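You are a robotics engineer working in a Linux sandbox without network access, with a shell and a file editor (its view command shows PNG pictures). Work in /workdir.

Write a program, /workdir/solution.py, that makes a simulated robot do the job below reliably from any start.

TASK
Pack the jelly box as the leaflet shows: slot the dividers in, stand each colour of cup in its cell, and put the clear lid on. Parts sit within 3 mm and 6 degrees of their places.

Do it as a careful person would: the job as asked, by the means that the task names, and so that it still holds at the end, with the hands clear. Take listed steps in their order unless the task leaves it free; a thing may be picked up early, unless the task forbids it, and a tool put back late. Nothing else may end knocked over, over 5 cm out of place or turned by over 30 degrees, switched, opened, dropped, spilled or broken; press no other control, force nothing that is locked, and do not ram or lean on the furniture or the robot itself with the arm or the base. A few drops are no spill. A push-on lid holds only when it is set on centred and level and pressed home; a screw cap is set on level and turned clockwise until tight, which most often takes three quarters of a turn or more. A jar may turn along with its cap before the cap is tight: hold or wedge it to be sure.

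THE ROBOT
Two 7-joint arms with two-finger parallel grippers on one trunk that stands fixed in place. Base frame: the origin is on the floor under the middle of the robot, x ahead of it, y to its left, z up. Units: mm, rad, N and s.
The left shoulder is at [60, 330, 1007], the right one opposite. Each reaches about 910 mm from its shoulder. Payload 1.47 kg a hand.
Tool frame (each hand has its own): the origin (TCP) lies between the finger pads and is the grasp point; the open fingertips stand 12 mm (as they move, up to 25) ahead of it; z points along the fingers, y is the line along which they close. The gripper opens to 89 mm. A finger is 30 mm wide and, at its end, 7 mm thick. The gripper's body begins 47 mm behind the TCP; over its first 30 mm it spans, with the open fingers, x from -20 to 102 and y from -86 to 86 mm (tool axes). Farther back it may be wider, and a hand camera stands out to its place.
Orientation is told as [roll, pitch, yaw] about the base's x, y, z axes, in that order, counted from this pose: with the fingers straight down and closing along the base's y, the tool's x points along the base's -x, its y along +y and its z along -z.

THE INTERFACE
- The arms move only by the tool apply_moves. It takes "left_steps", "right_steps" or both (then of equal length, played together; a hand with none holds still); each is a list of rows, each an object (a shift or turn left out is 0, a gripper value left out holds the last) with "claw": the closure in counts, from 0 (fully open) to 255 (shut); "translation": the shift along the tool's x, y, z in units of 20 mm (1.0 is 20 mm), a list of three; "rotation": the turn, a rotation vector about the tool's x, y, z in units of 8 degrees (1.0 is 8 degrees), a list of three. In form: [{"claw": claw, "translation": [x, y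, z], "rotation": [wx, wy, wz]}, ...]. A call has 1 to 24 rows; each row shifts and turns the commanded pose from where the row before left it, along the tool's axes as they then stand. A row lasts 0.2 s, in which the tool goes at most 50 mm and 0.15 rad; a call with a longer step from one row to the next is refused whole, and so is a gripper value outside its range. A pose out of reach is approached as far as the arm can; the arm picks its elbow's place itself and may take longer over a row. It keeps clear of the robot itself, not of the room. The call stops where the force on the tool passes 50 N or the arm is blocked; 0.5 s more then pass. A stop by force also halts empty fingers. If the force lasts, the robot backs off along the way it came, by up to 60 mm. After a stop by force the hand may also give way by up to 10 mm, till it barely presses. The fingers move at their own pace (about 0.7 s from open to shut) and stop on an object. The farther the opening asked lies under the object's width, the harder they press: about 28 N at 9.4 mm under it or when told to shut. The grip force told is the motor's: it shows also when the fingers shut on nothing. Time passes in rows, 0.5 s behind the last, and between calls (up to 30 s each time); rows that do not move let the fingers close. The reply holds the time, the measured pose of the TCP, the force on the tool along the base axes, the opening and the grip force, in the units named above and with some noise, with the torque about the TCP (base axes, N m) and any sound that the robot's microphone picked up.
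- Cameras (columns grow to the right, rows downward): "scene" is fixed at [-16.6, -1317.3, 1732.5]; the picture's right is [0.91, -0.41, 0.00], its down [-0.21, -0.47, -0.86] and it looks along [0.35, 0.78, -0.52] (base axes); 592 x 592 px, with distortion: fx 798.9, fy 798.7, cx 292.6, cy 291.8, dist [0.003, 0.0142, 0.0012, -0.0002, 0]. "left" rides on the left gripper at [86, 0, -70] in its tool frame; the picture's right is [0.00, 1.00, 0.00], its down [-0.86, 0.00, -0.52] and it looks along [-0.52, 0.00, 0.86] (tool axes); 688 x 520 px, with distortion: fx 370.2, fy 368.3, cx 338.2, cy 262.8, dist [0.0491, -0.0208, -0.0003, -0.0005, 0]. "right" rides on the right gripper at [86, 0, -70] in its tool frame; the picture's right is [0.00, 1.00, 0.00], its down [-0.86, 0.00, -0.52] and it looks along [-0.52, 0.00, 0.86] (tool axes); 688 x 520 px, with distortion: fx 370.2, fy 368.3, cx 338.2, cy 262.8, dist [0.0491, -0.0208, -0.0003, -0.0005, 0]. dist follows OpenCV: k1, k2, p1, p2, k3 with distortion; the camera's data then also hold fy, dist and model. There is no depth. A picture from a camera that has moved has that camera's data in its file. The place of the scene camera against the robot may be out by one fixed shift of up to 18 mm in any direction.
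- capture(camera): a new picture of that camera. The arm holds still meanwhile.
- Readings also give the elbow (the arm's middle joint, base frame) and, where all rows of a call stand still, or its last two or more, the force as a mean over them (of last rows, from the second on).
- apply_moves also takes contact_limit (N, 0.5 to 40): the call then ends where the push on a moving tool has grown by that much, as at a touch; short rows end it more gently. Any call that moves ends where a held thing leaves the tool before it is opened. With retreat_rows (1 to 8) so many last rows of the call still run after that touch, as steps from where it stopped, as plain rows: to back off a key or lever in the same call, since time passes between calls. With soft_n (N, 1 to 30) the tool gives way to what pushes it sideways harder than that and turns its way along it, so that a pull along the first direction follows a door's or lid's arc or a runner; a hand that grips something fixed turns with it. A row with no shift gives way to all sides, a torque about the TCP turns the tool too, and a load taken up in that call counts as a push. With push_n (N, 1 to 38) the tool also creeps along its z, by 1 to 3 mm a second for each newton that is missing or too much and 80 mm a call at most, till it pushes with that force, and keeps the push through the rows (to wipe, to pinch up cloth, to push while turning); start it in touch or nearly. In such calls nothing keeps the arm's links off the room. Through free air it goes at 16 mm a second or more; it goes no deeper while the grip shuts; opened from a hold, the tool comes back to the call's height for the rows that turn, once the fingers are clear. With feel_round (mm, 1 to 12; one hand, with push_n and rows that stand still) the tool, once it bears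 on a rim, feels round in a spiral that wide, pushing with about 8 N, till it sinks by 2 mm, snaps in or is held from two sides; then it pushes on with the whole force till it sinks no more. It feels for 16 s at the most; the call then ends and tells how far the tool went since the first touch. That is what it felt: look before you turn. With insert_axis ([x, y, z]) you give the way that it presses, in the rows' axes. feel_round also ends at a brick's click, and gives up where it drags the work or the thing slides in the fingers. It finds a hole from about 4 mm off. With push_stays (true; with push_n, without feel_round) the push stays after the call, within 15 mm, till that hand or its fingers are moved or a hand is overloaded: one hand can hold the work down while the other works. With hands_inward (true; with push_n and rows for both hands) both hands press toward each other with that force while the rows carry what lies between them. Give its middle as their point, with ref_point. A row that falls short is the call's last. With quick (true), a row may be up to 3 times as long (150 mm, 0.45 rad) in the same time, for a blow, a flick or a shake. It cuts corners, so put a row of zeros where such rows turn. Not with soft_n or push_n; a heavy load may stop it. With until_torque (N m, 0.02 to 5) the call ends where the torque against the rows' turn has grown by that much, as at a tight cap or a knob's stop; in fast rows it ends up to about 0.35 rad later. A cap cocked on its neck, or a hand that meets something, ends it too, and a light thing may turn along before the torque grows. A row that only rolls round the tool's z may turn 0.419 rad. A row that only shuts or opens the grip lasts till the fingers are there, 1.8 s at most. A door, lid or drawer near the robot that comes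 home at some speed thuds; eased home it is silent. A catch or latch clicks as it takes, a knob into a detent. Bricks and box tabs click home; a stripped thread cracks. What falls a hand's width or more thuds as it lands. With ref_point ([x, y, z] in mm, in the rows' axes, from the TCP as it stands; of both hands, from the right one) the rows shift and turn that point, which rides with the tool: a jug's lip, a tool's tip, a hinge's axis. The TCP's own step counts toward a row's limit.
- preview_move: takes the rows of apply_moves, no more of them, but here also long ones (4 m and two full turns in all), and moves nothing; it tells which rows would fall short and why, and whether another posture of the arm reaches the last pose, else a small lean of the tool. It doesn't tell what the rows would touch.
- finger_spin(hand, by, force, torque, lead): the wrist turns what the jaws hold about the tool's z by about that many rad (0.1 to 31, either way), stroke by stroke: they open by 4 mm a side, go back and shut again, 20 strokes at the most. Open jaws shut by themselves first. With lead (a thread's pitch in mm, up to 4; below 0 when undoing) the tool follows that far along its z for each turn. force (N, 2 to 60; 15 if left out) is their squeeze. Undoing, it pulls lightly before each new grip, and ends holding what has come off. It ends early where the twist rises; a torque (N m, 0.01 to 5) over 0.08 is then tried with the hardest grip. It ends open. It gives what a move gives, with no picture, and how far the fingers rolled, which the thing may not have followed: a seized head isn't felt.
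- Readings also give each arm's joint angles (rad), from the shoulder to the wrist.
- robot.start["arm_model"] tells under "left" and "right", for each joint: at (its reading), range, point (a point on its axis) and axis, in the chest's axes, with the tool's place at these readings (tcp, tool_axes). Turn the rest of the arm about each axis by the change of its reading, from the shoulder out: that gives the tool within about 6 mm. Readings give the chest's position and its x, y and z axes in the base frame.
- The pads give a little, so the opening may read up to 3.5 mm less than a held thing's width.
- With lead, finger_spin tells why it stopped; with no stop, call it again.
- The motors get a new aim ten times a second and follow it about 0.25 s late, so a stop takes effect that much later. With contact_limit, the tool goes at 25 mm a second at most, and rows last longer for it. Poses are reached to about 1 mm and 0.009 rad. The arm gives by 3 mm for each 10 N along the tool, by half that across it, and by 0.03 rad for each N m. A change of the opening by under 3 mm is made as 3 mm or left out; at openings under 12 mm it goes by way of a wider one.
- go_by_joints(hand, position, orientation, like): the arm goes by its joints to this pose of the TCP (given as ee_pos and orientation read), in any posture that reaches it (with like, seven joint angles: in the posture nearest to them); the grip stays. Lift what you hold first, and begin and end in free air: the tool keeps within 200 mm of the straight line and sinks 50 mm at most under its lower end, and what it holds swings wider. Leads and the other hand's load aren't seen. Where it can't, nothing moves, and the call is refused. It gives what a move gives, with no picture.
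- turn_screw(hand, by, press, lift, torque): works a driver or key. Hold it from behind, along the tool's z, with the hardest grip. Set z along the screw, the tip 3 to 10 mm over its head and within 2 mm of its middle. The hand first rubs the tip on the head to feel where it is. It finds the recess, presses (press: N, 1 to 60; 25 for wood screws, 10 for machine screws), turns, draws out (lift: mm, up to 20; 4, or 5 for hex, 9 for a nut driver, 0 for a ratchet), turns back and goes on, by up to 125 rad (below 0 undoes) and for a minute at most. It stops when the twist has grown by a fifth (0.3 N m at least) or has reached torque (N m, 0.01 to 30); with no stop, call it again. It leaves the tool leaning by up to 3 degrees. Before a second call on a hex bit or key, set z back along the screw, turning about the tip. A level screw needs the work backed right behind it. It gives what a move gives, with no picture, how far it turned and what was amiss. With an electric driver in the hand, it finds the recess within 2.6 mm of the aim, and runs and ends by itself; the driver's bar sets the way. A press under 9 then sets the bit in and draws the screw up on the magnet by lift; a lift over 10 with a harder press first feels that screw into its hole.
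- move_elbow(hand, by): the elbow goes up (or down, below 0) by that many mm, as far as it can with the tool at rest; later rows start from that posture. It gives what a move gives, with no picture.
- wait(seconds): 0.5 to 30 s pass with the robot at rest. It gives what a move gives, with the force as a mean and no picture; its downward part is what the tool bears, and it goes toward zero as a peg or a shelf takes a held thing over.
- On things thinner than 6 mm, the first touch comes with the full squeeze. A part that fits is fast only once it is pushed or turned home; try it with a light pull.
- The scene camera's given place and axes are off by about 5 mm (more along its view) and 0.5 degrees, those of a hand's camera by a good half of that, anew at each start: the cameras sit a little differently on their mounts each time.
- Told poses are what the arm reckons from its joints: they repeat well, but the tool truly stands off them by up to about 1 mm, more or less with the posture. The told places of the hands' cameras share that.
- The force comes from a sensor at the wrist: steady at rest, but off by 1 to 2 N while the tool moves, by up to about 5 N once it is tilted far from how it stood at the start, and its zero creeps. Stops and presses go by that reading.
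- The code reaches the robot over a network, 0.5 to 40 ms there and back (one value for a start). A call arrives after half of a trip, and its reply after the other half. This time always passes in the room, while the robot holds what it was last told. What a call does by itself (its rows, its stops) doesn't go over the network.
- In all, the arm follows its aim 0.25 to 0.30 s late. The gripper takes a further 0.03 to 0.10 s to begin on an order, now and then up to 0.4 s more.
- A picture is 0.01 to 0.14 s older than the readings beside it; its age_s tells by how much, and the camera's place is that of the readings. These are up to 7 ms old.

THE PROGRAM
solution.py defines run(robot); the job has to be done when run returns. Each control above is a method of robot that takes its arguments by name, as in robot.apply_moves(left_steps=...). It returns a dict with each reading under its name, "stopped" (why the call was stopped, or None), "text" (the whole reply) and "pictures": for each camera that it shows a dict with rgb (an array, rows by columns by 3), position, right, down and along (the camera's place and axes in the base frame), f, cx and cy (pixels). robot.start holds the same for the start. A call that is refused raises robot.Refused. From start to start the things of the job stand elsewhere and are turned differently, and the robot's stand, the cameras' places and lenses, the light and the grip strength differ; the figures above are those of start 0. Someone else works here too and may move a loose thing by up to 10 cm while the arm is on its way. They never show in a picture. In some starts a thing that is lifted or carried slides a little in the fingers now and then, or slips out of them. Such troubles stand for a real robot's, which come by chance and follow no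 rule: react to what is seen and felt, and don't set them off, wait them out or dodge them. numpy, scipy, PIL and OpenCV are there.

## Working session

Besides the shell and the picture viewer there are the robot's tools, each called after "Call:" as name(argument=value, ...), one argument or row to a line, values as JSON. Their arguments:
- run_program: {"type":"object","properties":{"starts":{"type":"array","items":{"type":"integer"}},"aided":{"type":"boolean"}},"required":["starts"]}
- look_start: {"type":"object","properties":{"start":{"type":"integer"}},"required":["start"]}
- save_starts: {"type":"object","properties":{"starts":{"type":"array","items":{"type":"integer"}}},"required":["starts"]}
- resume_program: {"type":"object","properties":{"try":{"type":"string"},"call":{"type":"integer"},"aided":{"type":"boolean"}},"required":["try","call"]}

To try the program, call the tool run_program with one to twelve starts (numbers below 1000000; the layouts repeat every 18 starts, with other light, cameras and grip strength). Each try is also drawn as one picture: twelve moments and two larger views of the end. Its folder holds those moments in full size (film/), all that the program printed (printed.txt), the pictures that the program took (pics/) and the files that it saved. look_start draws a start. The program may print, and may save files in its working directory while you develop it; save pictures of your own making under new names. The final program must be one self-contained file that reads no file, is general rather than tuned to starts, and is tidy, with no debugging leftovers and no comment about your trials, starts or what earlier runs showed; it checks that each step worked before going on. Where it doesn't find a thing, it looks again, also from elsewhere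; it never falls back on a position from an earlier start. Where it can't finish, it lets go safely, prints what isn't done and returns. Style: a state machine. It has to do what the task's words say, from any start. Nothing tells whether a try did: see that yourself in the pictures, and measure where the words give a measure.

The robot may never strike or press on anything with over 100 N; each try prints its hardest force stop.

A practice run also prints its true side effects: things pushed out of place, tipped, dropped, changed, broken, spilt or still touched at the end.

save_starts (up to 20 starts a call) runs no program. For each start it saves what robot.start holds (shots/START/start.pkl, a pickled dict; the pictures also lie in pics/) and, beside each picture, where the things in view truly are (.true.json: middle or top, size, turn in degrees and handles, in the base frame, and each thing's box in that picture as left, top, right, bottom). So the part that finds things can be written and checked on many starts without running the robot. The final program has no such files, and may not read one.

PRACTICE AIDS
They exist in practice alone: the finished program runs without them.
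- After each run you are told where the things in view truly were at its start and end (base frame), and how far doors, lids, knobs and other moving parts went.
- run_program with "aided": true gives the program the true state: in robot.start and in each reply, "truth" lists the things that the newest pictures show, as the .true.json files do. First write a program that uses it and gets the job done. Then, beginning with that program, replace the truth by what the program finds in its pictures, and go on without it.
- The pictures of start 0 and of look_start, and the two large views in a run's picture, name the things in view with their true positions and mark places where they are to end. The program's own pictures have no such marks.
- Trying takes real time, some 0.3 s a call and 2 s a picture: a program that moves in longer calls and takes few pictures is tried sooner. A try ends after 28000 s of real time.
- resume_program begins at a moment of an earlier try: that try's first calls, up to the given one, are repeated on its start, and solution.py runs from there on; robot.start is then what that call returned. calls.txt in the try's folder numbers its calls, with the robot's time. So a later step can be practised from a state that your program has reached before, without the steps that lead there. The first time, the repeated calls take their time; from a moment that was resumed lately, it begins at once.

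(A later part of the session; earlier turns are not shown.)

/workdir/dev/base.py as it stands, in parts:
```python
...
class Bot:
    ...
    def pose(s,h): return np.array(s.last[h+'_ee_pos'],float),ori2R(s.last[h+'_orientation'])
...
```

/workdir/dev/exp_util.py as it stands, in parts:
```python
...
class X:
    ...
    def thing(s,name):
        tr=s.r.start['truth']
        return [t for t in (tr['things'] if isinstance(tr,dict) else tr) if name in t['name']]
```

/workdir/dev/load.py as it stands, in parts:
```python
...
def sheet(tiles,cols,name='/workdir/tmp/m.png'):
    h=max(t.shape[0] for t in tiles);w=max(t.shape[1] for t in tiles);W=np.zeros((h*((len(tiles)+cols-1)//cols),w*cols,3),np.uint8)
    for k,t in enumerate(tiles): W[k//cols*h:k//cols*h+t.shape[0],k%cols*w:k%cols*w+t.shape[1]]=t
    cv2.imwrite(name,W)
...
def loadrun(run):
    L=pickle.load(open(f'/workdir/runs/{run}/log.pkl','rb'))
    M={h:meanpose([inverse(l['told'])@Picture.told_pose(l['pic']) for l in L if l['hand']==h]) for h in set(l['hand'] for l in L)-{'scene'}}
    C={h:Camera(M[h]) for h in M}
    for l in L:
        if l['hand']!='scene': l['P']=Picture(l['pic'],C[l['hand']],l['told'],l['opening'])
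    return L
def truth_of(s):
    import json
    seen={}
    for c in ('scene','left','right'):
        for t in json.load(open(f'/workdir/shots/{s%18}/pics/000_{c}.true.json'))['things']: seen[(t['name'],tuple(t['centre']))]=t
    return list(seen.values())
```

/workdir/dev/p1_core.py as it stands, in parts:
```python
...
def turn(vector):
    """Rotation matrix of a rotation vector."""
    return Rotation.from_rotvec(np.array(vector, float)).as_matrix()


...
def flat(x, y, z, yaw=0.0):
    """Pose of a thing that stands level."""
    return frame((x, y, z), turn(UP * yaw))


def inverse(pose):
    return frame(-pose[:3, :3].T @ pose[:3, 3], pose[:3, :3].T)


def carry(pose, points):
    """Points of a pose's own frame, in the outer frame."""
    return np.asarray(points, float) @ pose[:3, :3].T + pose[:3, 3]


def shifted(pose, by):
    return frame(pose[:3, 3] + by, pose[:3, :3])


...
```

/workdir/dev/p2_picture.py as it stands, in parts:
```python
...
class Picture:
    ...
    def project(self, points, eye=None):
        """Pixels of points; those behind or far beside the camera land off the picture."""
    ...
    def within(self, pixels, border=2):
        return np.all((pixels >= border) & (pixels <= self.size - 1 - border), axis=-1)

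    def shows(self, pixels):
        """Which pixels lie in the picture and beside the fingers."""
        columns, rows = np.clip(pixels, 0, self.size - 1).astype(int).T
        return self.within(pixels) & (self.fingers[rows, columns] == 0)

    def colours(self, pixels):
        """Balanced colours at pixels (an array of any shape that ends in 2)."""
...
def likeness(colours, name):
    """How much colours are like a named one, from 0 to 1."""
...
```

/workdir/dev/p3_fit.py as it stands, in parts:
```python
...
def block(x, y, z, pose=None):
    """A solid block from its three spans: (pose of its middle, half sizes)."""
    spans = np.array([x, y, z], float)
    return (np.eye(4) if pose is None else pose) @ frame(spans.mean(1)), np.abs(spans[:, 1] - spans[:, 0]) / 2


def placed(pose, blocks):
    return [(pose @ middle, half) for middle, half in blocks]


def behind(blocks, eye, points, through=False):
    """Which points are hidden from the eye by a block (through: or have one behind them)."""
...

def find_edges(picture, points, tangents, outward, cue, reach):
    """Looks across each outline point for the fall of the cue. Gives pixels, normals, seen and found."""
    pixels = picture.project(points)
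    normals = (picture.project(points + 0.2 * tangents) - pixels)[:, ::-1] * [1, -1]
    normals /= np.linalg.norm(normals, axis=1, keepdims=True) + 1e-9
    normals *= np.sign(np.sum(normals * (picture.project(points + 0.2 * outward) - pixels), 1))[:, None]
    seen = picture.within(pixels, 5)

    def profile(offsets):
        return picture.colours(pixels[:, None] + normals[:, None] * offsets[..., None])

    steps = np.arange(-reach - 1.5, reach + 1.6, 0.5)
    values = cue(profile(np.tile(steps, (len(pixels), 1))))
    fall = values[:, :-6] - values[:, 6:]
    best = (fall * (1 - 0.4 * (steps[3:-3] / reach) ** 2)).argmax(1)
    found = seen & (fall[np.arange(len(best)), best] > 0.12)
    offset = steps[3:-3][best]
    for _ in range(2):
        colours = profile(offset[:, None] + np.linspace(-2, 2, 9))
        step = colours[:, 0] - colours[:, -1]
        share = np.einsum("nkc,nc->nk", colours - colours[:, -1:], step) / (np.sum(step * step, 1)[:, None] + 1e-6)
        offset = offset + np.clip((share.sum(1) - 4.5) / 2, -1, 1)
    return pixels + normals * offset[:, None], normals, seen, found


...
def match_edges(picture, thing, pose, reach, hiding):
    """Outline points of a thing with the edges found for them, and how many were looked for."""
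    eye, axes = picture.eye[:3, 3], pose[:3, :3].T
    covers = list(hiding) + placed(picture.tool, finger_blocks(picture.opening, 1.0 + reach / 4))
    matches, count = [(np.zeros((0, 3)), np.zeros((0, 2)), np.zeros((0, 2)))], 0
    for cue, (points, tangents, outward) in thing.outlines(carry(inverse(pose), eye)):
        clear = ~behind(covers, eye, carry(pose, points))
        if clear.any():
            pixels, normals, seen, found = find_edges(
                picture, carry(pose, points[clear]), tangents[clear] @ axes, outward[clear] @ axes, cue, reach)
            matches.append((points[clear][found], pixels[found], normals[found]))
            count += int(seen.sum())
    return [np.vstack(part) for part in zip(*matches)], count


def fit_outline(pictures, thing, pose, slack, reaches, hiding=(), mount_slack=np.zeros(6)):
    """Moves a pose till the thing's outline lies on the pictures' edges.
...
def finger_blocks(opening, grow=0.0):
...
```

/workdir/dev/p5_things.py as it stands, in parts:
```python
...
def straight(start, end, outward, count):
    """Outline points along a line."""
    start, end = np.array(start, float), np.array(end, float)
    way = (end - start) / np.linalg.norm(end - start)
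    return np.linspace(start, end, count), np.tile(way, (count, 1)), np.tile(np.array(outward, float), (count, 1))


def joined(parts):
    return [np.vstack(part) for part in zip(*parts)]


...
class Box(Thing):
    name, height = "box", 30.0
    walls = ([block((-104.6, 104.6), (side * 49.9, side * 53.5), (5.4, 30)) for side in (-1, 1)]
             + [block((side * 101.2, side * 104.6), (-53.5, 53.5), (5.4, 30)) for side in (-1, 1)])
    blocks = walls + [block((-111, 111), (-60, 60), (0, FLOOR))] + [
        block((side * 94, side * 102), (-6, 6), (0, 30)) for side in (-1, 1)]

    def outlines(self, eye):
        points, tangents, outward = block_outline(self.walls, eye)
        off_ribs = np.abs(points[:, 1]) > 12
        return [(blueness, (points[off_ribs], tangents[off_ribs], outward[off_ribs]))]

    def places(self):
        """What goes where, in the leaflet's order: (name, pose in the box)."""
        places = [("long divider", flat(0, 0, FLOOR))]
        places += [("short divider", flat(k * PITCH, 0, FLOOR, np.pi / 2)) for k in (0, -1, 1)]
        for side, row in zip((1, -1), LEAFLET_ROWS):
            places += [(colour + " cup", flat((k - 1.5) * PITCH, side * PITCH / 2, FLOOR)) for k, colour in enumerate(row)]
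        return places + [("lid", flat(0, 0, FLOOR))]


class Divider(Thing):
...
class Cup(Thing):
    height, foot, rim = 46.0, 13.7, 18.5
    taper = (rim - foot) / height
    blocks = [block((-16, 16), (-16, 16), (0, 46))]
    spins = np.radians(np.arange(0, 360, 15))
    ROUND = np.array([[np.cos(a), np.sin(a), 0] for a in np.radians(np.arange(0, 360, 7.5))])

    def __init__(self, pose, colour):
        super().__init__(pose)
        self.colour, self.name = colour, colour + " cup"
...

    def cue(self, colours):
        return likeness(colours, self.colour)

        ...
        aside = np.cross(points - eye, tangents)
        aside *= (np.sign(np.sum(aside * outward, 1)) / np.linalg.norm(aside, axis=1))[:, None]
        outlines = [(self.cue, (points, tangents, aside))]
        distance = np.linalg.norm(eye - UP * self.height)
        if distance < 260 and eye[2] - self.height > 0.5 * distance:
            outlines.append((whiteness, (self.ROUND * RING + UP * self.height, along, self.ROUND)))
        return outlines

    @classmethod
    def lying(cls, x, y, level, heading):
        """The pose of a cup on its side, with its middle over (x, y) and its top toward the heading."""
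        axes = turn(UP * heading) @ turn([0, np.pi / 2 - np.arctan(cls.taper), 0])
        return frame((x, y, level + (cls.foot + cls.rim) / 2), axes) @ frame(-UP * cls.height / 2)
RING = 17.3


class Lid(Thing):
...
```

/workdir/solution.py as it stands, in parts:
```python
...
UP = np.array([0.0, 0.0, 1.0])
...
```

View /workdir/tmp/m.png

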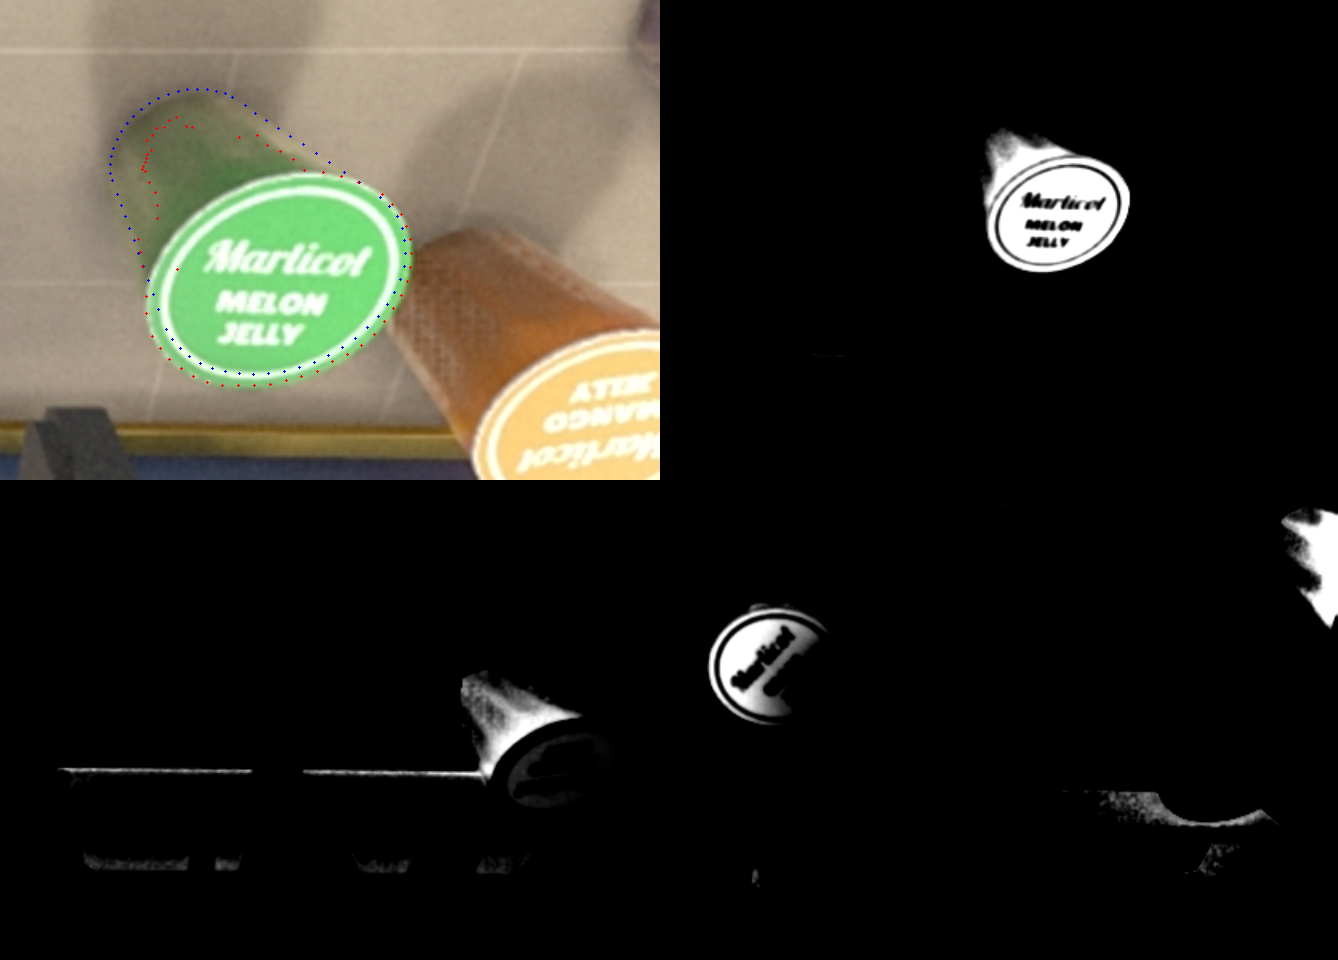

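```bash
cd /workdir && python3 - <<'E'
s=open('dev/p5_things.py').read()
a=s.index('    def cue(self, colours):\n        return likeness'); b=s.index('    @classmethod\n    def lying')
s=s[:a]+'''    def body_cue(self, colours):
        return likeness(colours, self.colour)

    def label_cue(self, colours):
        return 0.5 * likeness(colours, self.colour) + np.log(colours.max(-1) + 12)

    def outlines(self, eye):
        """From above the label and its white ring. The glossy body shows well only from the side."""
        along, top = np.cross(UP, self.ROUND), UP * self.height
        distance = np.linalg.norm(eye - top)
        steepness, outlines = (eye[2] - self.height) / distance, []
        if steepness > 0.45:
            outlines.append((self.label_cue, (self.ROUND * self.rim + top, along, self.ROUND)))
            if distance < 260:
                outlines.append((whiteness, joined([(self.ROUND * self.ring[0] + top, along, -self.ROUND),
                                                    (self.ROUND * self.ring[1] + top, along, self.ROUND)])))
        if steepness < 0.7:
            outlines.append((self.body_cue, self.silhouette(eye)))
        return outlines

    def silhouette(self, eye):
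        facing = self.foot + self.taper * eye[2]
        side_seen, parts = self.ROUND @ eye > facing, []
        for radius, z, out in ((self.foot, 0, -1), (self.rim, self.height, 1)):
            edge = self.ROUND[side_seen != (out * (eye[2] - z) > 0)]
            parts.append((edge * radius + UP * z, np.cross(UP, edge), edge + UP * out))
        if abs(facing) < 0.9 * np.hypot(eye[0], eye[1]):
            for sign in (-1, 1):
                out = turn(UP * (np.arctan2(eye[1], eye[0]) + sign * np.arccos(facing / np.hypot(eye[0], eye[1]))))[:, 0]
                parts.append(straight(out * (self.foot + 0.4) + UP * 4, out * (self.rim - 0.4) + UP * 42, out, 16))
        points, tangents, outward = joined(parts)
        aside = np.cross(points - eye, tangents)
        return points, tangents, aside * (np.sign(np.sum(aside * outward, 1)) / np.linalg.norm(aside, axis=1))[:, None]

'''+s[b:]
s=s.replace("RING = 17.3\n","").replace("height, foot, rim = 46.0, 13.7, 18.5","height, foot, rim, ring = 46.0, 13.7, 18.5, (15.6, 16.8)")
open('dev/p5_things.py','w').write(s)

s=open('dev/p3_fit.py').read()
a=s.index('def find_edges'); b=s.index('    def profile(offsets)')
s=s[:a]+'''def outline_in(picture, thing, pose, hiding, border):
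    """The parts of a thing's outline that a picture shows: cue, points (own frame), pixels and their normals."""
    eye = picture.eye[:3, 3]
    covers = list(hiding) + placed(picture.tool, finger_blocks(picture.opening, border))
    for cue, (points, tangents, outward) in thing.outlines(carry(inverse(pose), eye)):
        pixels, ahead, outside = [picture.project(carry(pose, points + 0.2 * way)) for way in (0, tangents, outward)]
        normals = (ahead - pixels)[:, ::-1] * [1, -1]
        normals *= (np.sign(np.sum(normals * (outside - pixels), 1)) / (np.linalg.norm(normals, axis=1) + 1e-9))[:, None]
        seen = picture.within(pixels, 5) & ~behind(covers, eye, carry(pose, points))
        if seen.any():
            yield cue, points[seen], pixels[seen], normals[seen]


def best_shift(pictures, thing, pose, shifts, width, hiding=()):
    """Tries shifts of a pose. Gives the one with the most contrast along the outline, and that from 0 to 1."""
    total, count = np.zeros(len(shifts)), 0
    for picture in pictures:
        for cue, points, _, normals in outline_in(picture, thing, pose, hiding, 2.0):
            pixels = picture.project(carry(pose, points) + shifts[:, None])
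            contrast = cue(picture.colours(pixels - width * normals)) - cue(picture.colours(pixels + width * normals))
            total += np.clip(contrast / 0.25, -0.5, 1).sum(1)
            count += len(points)
    return shifted(pose, shifts[total.argmax()]), total.max() / max(count, 30)


def grid(reach, step, heights=(0,)):
    steps = np.arange(-int(reach / step), int(reach / step) + 1) * step
    return np.stack(np.meshgrid(steps, steps, heights), -1).reshape(-1, 3).astype(float)


def find_edges(picture, pixels, normals, cue, reach):
    """Looks along each normal for the fall of the cue. Gives the edges' pixels, and which were found."""
'''+s[b:]
s=s.replace("found = seen & (fall[np.arange(len(best)), best] > 0.12)","found = fall[np.arange(len(best)), best] > 0.1")
s=s.replace("return pixels + normals * offset[:, None], normals, seen, found","return pixels + normals * offset[:, None], found")
a=s.index("    eye, axes = picture.eye[:3, 3], pose[:3, :3].T"); b=s.index("    return [np.vstack(part) for part in zip(*matches)], count")
s=s[:a]+'''    matches, count = [(np.zeros((0, 3)), np.zeros((0, 2)), np.zeros((0, 2)))], 0
    for cue, points, pixels, normals in outline_in(picture, thing, pose, hiding, 1.0 + reach / 4):
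        edges, found = find_edges(picture, pixels, normals, cue, reach)
        matches.append((points[found], edges[found], normals[found]))
        count += len(points)
'''+s[b:]
open('dev/p3_fit.py','w').write(s)
E
cat > tmp/b.py <<'E'
exec(open('/workdir/dev/load.py').read())
L=loadrun('004_start0')
tr=truth_of(0)
for h in ('right','left'):
  P=[l['P'] for l in L if l['hand']==h]; cam=P[0].camera; M0=cam.mount.copy()
  for z,sz in ((769,5),(769,0)):
    cam.mount=M0.copy()
    B=flat(628,16,z,-np.pi/2)
    f=fit_outline(P,Box(B),B,[10,10,sz,0,0,3],(16,12,8,4,3),mount_slack=[4,4,4,1,1,1])
    print(h,len(P),f.pose[:3,3],f.share,f.state[6:9],np.degrees(f.state[9:12]),f.state[12],np.concatenate(f.miss)[abs(np.concatenate(f.miss))<1.3].std())
    prof=[]
    for t in tr:
        if 'cup' not in t['name']: continue
        c=Cup(flat(*t['centre'][:2],769),t['name'].split()[0])
        T,sc=best_shift(P,c,c.pose,grid(3,.75,np.arange(-4,6,1.5)),1.5)
        g=fit_outline(P,c,T,[2,2,2,0,0,0],(3,2))
        if g.seen.sum()>200: print('  ',c.name,round(sc,2),g.pose[:3,3]-c.pose[:3,3],round(g.share,2),g.seen.sum(),round(g.state[12],2))
        for p in P:
            uv=p.project(carry(g.pose,Cup.ROUND[None]*np.arange(14.5,20,.25)[:,None,None]+UP*46))
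            if p.shows(uv.reshape(-1,2)).all() and np.linalg.norm(p.eye[:3,3]-g.pose[:3,3])<280 and c.colour!='orange': prof.append(p.colours(uv).min(-1).mean(1))
  print(np.c_[np.arange(14.5,20,.25),np.mean(prof,0).round()].T)
E
python3 tmp/b.py
```

```text
right 22 [628.514  16.655 766.937] 0.9716926632004622 [ 0.477 -0.149  4.992] [-0.422 -0.071  0.301] -0.5846380270241806 0.4387593106210006
   red cup 0.8 [ 2.872 -0.128  1.773] 0.79 1433 -0.06
   orange cup 0.39 [ 1.214 -0.821  1.737] 0.37 3564 0.44
   green cup 0.54 [3.584 1.693 0.737] 0.51 884 0.05
   purple cup 0.56 [-3.004  3.063 -2.823] 0.48 1938 -0.13
   red cup 0.96 [1.192 1.611 0.836] 0.93 535 0.6
   orange cup 0.61 [ 2.61   3.146 -2.496] 0.58 1132 -0.73
   green cup 0.46 [1.428 0.456 1.615] 0.5 3442 0.25
   purple cup 0.52 [2.223 3.412 2.105] 0.51 712 -0.01
right 22 [628.486  16.549 769.   ] 0.9547903039630627 [0.475 1.1   3.167] [-0.418 -0.086  0.358] -0.6526565744707031 0.4582784758531541
   red cup 0.84 [1.818 1.891 2.324] 0.76 1300 0.02
   orange cup 0.38 [-2.195  1.158 -0.582] 0.41 3502 0.06
   green cup 0.53 [ 3.545 -0.941  3.552] 0.5 884 -0.03
   purple cup 0.57 [-3.695  3.454 -1.492] 0.47 1928 0.04
   red cup 0.96 [0.77  2.745 1.921] 0.92 470 0.48
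   orange cup 0.6 [ 2.991  3.76  -1.033] 0.58 1108 -0.63
   green cup 0.44 [0.756 0.173 3.441] 0.47 3421 0.46
   purple cup 0.5 [1.567 3.024 3.71 ] 0.51 693 0.05
[[ 14.5   14.75  15.    15.25  15.5   15.75  16.    16.25  16.5   16.75  17.    17.25  17.5   17.75  18.    18.25  18.5   18.75  19.    19.25  19.5   19.75]
 [ 79.    82.    85.    91.    97.   105.   113.   120.   126.   130.   133.   134.   134.   131.   127.   121.   113.   106.    99.    95.    94.    95.  ]]
left 13 [627.839  16.606 767.702] 0.9368891371125384 [ 0.75  -2.517 -5.605] [ 0.265 -0.199  0.476] -0.6150399532029538 0.4724228222569592
   red cup 0.76 [ 1.39  -0.555  2.178] 0.72 462 0.15
   orange cup 0.45 [ 1.425  0.183 -0.144] 0.42 1665 0.09
   purple cup 0.51 [ 2.499 -1.011  2.251] 0.52 844 0.6
   orange cup 0.71 [0.239 1.391 1.19 ] 0.6 421 -0.13
   green cup 0.41 [ 1.193 -0.065  1.809] 0.45 1445 0.28
   purple cup 0.45 [1.904 2.395 3.101] 0.43 842 0.08
left 13 [627.832  16.595 769.   ] 0.9201340407707345 [ 0.727 -1.654 -6.744] [ 0.301 -0.198  0.498] -0.6297403063942999 0.4750330310942149
   red cup 0.75 [ 1.434 -0.395  3.358] 0.7 455 0.16
   orange cup 0.44 [ 0.865 -0.83   4.334] 0.41 1668 0.13
   purple cup 0.49 [ 1.025 -1.739  3.192] 0.4 829 0.12
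   orange cup 0.7 [0.24  0.667 3.102] 0.58 403 -0.2
   green cup 0.44 [ 1.252 -0.033  3.127] 0.45 1438 0.31
   purple cup 0.47 [1.801 1.166 3.568] 0.5 824 0.17
[[ 14.5   14.75  15.    15.25  15.5   15.75  16.    16.25  16.5   16.75  17.    17.25  17.5   17.75  18.    18.25  18.5   18.75  19.    19.25  19.5   19.75]
 [102.   104.   106.   110.   116.   122.   127.   131.   134.   135.   135.   136.   138.   140.   142.   141.   136.   126.   115.   105.    98.    93.  ]]
```

```bash
cd /workdir && cat > tmp/b.py <<'E'
exec(open('/workdir/dev/load.py').read())
from scipy.optimize import least_squares
L=loadrun('004_start0')
tr=truth_of(0)
for h in ('right','left'):
  P=[l['P'] for l in L if l['hand']==h]; cam=P[0].camera
  B=flat(628,16,769,-np.pi/2)
  f=fit_outline(P,Box(B),B,[10,10,0,0,0,3],(16,12,8,4,3),mount_slack=[4,4,4,1,1,1])
  T=[]
  for t in tr:
    if 'cup' not in t['name'] or 'green' not in t['name'] or t['centre'][0]>600: continue
    c=np.array([*t['centre'][:2],815.])
    g=np.arange(-26,26.01,.2); G=np.stack(np.meshgrid(g,g,[0]),-1)[:,:,0]+c
    for p in P:
        uv=p.project(G)
        if not p.shows(uv[::20,::20].reshape(-1,2)).all(): continue
        im=np.ascontiguousarray(p.colours(uv)[...,::-1].astype(np.uint8)); cv2.circle(im,(130,130),92,(0,0,255),1)
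        e=p.eye[:3,3]-c; cv2.line(im,(130,130),tuple((130+e[:2]/e[2]*50).astype(int).tolist()),(255,0,0),2); cv2.putText(im,str(int(e[2])),(3,14),0,.5,(0,255,255)); T.append(im)
  if h=='right': TT=T[:12]
  else: TT+=T[:6]
sheet(TT,6)
E
python3 tmp/b.py
```

```text
(no output)
```

View /workdir/tmp/m.png

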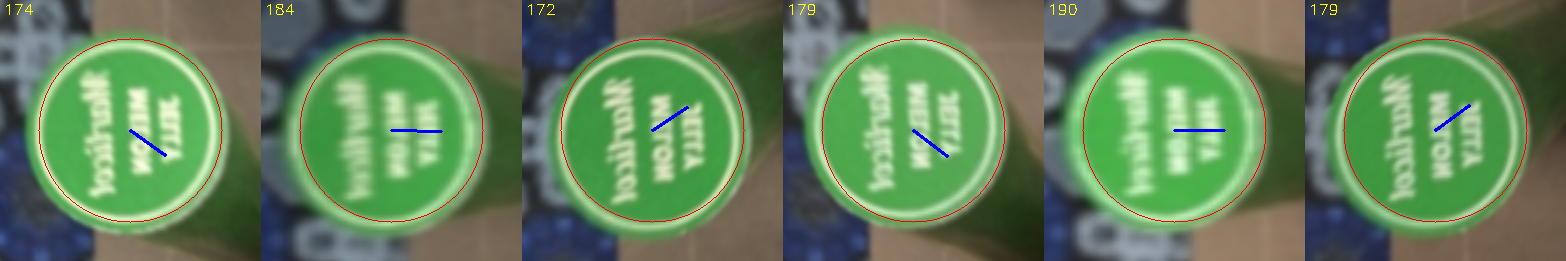

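```bash
cd /workdir && python3 - <<'E'
s=open('dev/p5_things.py').read()
s=s.replace("height, foot, rim, ring = 46.0, 13.7, 18.5, (15.6, 16.8)","height, foot, rim, label, ring = 46.0, 13.7, 18.5, 19.9, (16.8, 18.2)")
s=s.replace("(self.ROUND * self.rim + top, along, self.ROUND)","(self.ROUND * self.label + top, along, self.ROUND)")
open('dev/p5_things.py','w').write(s)
E
cat > tmp/b.py <<'E'
exec(open('/workdir/dev/load.py').read())
for run,s in (('004_start0',0),('006_start7',7),('006_start3',3),('006_start16',16)):
 L=loadrun(run)
 tr=truth_of(s); b=[t for t in tr if 'base' in t['name']][0]
 for h in ('right','left'):
    P=[l['P'] for l in L if l['hand']==h and l['name']!='survey']; cam=P[0].camera; M0=cam.mount.copy()
    B=flat(*b['centre'][:2],769,np.radians(b['yaw']))
    f=fit_outline(P,Box(B),B,[10,10,0,0,0,3],(16,12,8,4,3),mount_slack=[4,4,4,1,1,1])
    print(s,h,len(P),f.pose[:3,3]-B[:3,3],round(f.share,2),f.state[6:9],np.degrees(f.state[9:12]),round(f.state[12],2))
    prof=[];o=[]
    for t in tr:
        if 'cup' not in t['name'] or t['tilt']: continue
        c=Cup(flat(*t['centre'][:2],769),t['name'].split()[0])
        T,sc=best_shift(P,c,c.pose,grid(3,.75,np.arange(-3,5,1.5)),1.5)
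        g=fit_outline(P,c,T,[2,2,2,0,0,0],(3,2))
        if g.seen.sum()>400: o.append(f'{c.name[:3]} {sc:.2f} {(g.pose[:3,3]-c.pose[:3,3]).round(1)} {g.share:.2f}')
        for p in P:
            uv=p.project(carry(g.pose,Cup.ROUND[None]*np.arange(15,22,.25)[:,None,None]+UP*46))
            if p.shows(uv.reshape(-1,2)).all() and np.linalg.norm(p.eye[:3,3]-g.pose[:3,3])<280 and c.colour=='green': prof.append(p.colours(uv).mean(1))
    print('   ',' | '.join(o))
    if s==0: print(np.c_[np.arange(15,22,.25),np.mean(prof,0).round()[:,:2]].T)
E
python3 tmp/b.py
```

```text
0 right 22 [0.486 0.549 0.   ] 0.95 [0.475 1.1   3.167] [-0.418 -0.086  0.358] -0.65
    red 0.84 [1.9 1.7 1.7] 0.75 | ora 0.66 [0.5 0.7 1.2] 0.67 | gre 0.53 [3.9 1.4 2.8] 0.51 | pur 0.61 [1.  0.6 1.7] 0.60 | red 0.96 [0.7 3.1 1.6] 0.92 | ora 0.62 [ 3.   3.  -0.6] 0.60 | gre 0.72 [-0.6  0.7  1. ] 0.70 | pur 0.56 [0.  1.  1.6] 0.58
[[ 15.    15.25  15.5   15.75  16.    16.25  16.5   16.75  17.    17.25  17.5   17.75  18.    18.25  18.5   18.75  19.    19.25  19.5   19.75  20.    20.25  20.5   20.75  21.    21.25  21.5   21.75]
 [ 74.    75.    77.    81.    88.   101.   120.   144.   170.   189.   194.   184.   162.   137.   115.   101.    95.    96.   103.   111.   116.   116.   111.   105.   100.    96.    94.    93.  ]
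 [171.   171.   171.   171.   173.   178.   188.   202.   218.   229.   232.   226.   213.   197.   183.   174.   169.   166.   165.   162.   156.   144.   131.   119.   110.   105.   101.    99.  ]]
0 left 13 [-0.168  0.595  0.   ] 0.92 [ 0.727 -1.654 -6.744] [ 0.301 -0.198  0.498] -0.63
    red 0.86 [0.1 0.5 1.8] 0.82 | ora 0.75 [-0.2  0.2  1.5] 0.77 | pur 0.62 [ 0.7 -0.4  2.4] 0.56 | ora 0.71 [0.1 1.1 1.5] 0.69 | gre 0.76 [-0.5  0.   1.8] 0.74 | pur 0.58 [0.2 0.  2. ] 0.64
[[ 15.    15.25  15.5   15.75  16.    16.25  16.5   16.75  17.    17.25  17.5   17.75  18.    18.25  18.5   18.75  19.    19.25  19.5   19.75  20.    20.25  20.5   20.75  21.    21.25  21.5   21.75]
 [ 72.    73.    76.    80.    89.   102.   119.   137.   154.   163.   162.   151.   135.   117.   103.    95.    94.    97.   102.   105.   105.   102.    98.    93.    90.    88.    87.    87.  ]
 [157.   157.   157.   158.   161.   168.   178.   190.   201.   208.   207.   199.   187.   174.   163.   156.   153.   151.   148.   142.   133.   122.   111.   101.    94.    91.    89.    88.  ]]
7 right 7 [-0.277 -0.371  0.   ] 0.97 [ 2.306  2.809 -0.986] [-0.036 -0.129 -0.02 ] -0.79
    red 0.81 [-0.5 -0.5  1.6] 0.86
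7 left 7 [ 0.04  -0.307  0.   ] 0.89 [ 0.097  2.381 -4.75 ] [ 0.239  0.367 -0.178] -0.49
    red 0.77 [-0.2 -0.   1.6] 0.78 | red 0.82 [-0.3 -0.3  1.7] 0.88
3 right 7 [-0.313  0.15   0.   ] 0.94 [ 0.105 -0.806  0.95 ] [-0.039  0.153 -0.047] -0.48
    
3 left 7 [ 1.265 -0.801  0.   ] 0.94 [-0.168  2.204 -3.467] [-0.006 -0.009  0.421] -0.75
    
16 right 7 [0.148 0.162 0.   ] 0.97 [ 2.139  0.138 -0.709] [-0.318  0.028 -0.11 ] -0.6
    red 0.84 [0.2 0.4 1.4] 0.81
16 left 7 [-0.215  0.018  0.   ] 0.96 [-1.231  2.32  -5.644] [-0.029 -0.108  0.029] -0.56
    red 0.91 [-0.1  0.   1.7] 0.91 | ora 0.74 [ 0.1 -0.1  1.9] 0.78
```

```bash
cd /workdir && sed -i 's/19.9, (16.8, 18.2)/20.3, (16.7, 18.1)/' dev/p5_things.py && cat > tmp/b.py <<'E'
exec(open('/workdir/dev/load.py').read())
for run,s in (('004_start0',0),('006_start7',7),('006_start3',3),('006_start16',16),('006_start2',2)):
 L=loadrun(run)
 tr=truth_of(s); b=[t for t in tr if 'base' in t['name']][0]
 for h in ('right',):
    P=[l['P'] for l in L if l['hand']==h and l['name']!='survey']; cam=P[0].camera; M0=cam.mount.copy()
    B=flat(*b['centre'][:2],769,np.radians(b['yaw']))
    f=fit_outline(P,Box(B),B,[10,10,0,0,0,3],(16,12,8,4,3),mount_slack=[4,4,4,1,1,1])
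    P=[l['P'] for l in L if l['hand']==h];o=[]
    for t in tr:
        n=t['name']; T=flat(*t['centre'][:2],t['foot_top_z'][0],np.radians(t['yaw']))
        if n in Divider.LENGTHS: c=Divider(T,n)
        elif 'lid' in n: c=Lid(T)
        elif 'cup' in n and not t['tilt']: c=Cup(T,n.split()[0])
        else: continue
        g=fit_outline(P,c,T,[2,2,3,0,0,1],(4,3,2))
        if g.seen.sum()>300: o.append(f'{c.name[:3]} {(g.pose[:3,3]-c.pose[:3,3]).round(1)} {g.share:.2f} {g.state[12]:.1f}')
    print(s,' | '.join(o))
E
python3 tmp/b.py
```

```text
0 red [1.8 1.7 1.3] 0.83 -0.1 | ora [0.4 0.7 0.9] 0.62 0.2 | gre [ 3.6 -0.3  3.2] 0.50 0.0 | pur [0.9 0.6 1.3] 0.54 0.0 | red [1.4 0.6 3.2] 0.92 0.6 | ora [ 2.8  2.4 -0.2] 0.61 -0.7 | gre [-0.5  0.6  1. ] 0.74 0.2 | pur [0.1 1.  1.3] 0.60 -0.1 | lid [-1.  -0.4 -1.9] 0.57 -0.3
7 lon [ 0.4 -0.6  2.8] 0.94 0.0 | sho [ 0.1 -0.7  3.2] 0.97 0.2 | sho [ 0.3 -0.4  3.4] 0.99 0.2 | sho [ 0.4 -0.5  2.5] 0.97 0.3 | red [-0.3 -0.7  1.4] 0.85 -0.3 | gre [ 0.2 -0.1  1.8] 0.81 -0.0 | red [-0.2 -0.4  1.2] 0.93 -0.4 | ora [-0.1 -1.   2.2] 0.84 -0.3 | gre [-0.4 -0.8  1.8] 0.88 -0.5 | lid [-0.2 -0.2 -1.9] 0.75 -0.4
3 lon [-0.3 -0.4  2.3] 0.97 0.0 | sho [-0.3 -0.5  2.1] 1.00 0.0 | sho [-0.1 -0.3  1.8] 1.00 0.0 | red [ 0.6 -0.3  2.2] 0.88 0.2 | ora [-0.2 -0.4  2.5] 0.82 -0.2 | pur [ 0.  -0.8  2. ] 0.52 -0.3 | ora [-0.3 -0.4  2.2] 0.86 -0.3 | gre [ 0.2 -0.6  2. ] 0.70 -0.1 | pur [ 0.3 -0.7  1.7] 0.50 -0.2 | lid [-0.3 -0.1 -3.3] 0.75 -0.2
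16 lon [-0.2 -0.2  2.1] 0.98 0.5 | sho [-0.2 -0.1  2.1] 1.00 0.4 | sho [-0.2  0.3  2.1] 1.00 0.4 | sho [-0.  -0.3  1.8] 1.00 0.5 | red [0.3 0.1 1.5] 0.85 -0.3 | pur [ 0.9 -0.7  1.8] 0.84 -0.4 | red [ 0.9 -0.5  1.9] 0.86 -0.5 | ora [ 0.5 -0.6  2.4] 0.78 -0.5 | gre [ 0.5 -1.1  3. ] 0.88 -0.1 | lid [-1.  -0.3 -2.4] 0.75 -0.3
2 lon [-0.8 -1.3  2.8] 0.95 0.1 | sho [-0.8 -0.4  2.9] 0.95 0.2 | sho [-0.7 -1.   2.5] 0.98 0.1 | sho [-1.1 -0.9  3.1] 0.96 0.3 | gre [ 0.1 -0.3  2. ] 0.77 -0.1 | red [ 1.3 -1.2  2.3] 0.83 -0.1 | lid [-0.6 -1.2 -3.3] 0.72 -0.1
```

```bash
cd /workdir && sed -i 's/(5.4, 30))/(3.5, 28))/g' dev/p5_things.py && grep -n "680\|67[0-9]\.[0-9]* *-23" runs/005_start0/printed.txt | cut -c1-190 | head -8; cat > tmp/b.py <<'E'
exec(open('/workdir/dev/load.py').read())
from scipy.optimize import minimize
D=[]
for run,s in (('006_start7',7),('006_start3',3),('006_start16',16),('006_start2',2)):
    L=loadrun(run);h='right'
    tr=truth_of(s); b=[t for t in tr if 'base' in t['name']][0]
    P=[l['P'] for l in L if l['hand']==h and l['name']!='survey']
    B=flat(*b['centre'][:2],769,np.radians(b['yaw']))
    f=fit_outline(P,Box(B),B,[10,10,0,0,0,3],(16,12,8,4,3),mount_slack=[4,4,4,1,1,1])
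    P=[l['P'] for l in L if l['hand']==h]
    t=[t for t in tr if 'lid' in t['name']][0]; T=flat(*t['centre'][:2],769,np.radians(t['yaw']))
    g=fit_outline(P,Lid(T),T,[2,2,0,0,0,1],(6,4))
    D.append((P,g))
def lid(a,b,h,w): Lid.ribbons=([block((-a,a),(-w,w),(h-.2,h+.2)),block((-w,w),(-b,b),(h-.2,h+.2))]+[block((s*(a-.2),s*(a+.2)),(-w,w),(3,h)) for s in(-1,1)]+[block((-w,w),(s*(b-.2),s*(b+.2)),(3,h)) for s in(-1,1)])
def sc(v):
    lid(*v); return np.mean([fit_outline(P,Lid(g.pose),g.pose,[2,2,0,0,0,1],(3,)).share for P,g in D])
v=[108,57,56,6]
for k,vals in ((2,(53,54,55,56,57,58)),(0,(104,106,107,108,109)),(1,(53,55,56,57,58)),(3,(5,5.5,6,6.5,7))):
    r=[sc(v[:k]+[x]+v[k+1:]) for x in vals]; print(k,vals,np.round(r,3)); v[k]=vals[int(np.argmax(r))]
E
python3 tmp/b.py
```

```text
168:go right [ 680.  -238.5  926. ] err [-0.1 -0.2  0.2] [-0.     0.002  0.002] F [-0.3, 0.1, -0.2] o 44.4 0.0 t 161.6 
170:claw68 right [ 680.  -238.5  926. ] err [-0.1 -0.2  0.1] [-0.     0.002  0.002] F [-0.2, 0.1, -0.1] o 65.5 0.0 t 162.5 
171:mv right [ 680.  -238.5  876. ] err [0.  0.1 0.8] [0.    0.    0.002] F [0.3, -0.3, 0.2] o 65.5 0.0 t 164.0 
172:mv right [ 680.  -238.5  844. ] err [ 0.3 -0.3 -0.4] [-0.     0.002  0.002] F [-0.2, 0.1, -0.1] o 65.5 0.1 t 167.7 
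173:mv right [ 680.  -238.5  856. ] err [ 0.2 -0.5  1. ] [0.    0.    0.002] F [-0.1, 0.0, -0.5] o 65.5 0.1 t 169.1 
174:claw111 right [ 680.  -238.5  856. ] err [ 0.  -0.4 -0.2] [-0.     0.002  0.002] F [0.1, -0.2, -0.4] o 50.5 0.1 t 170.1 
175:claw123 right [ 680.  -238.5  856. ] err [ 0.  -0.4 -0.2] [-0.     0.002  0.002] F [0.0, -0.1, -0.4] o 46.4 0.1 t 171.0 
176:claw134 right [ 680.  -238.5  856. ] err [-0.1 -0.5  0.4] [-0.     0.002  0.002] F [0.2, 0.1, -0.1] o 42.3 0.0 t 172.0 
2 (53, 54, 55, 56, 57, 58) [0.695 0.728 0.744 0.734 0.719 0.654]
0 (104, 106, 107, 108, 109) [0.647 0.675 0.714 0.744 0.745]
1 (53, 55, 56, 57, 58) [0.646 0.679 0.729 0.745 0.74 ]
3 (5, 5.5, 6, 6.5, 7) [0.748 0.751 0.745 0.736 0.716]
```

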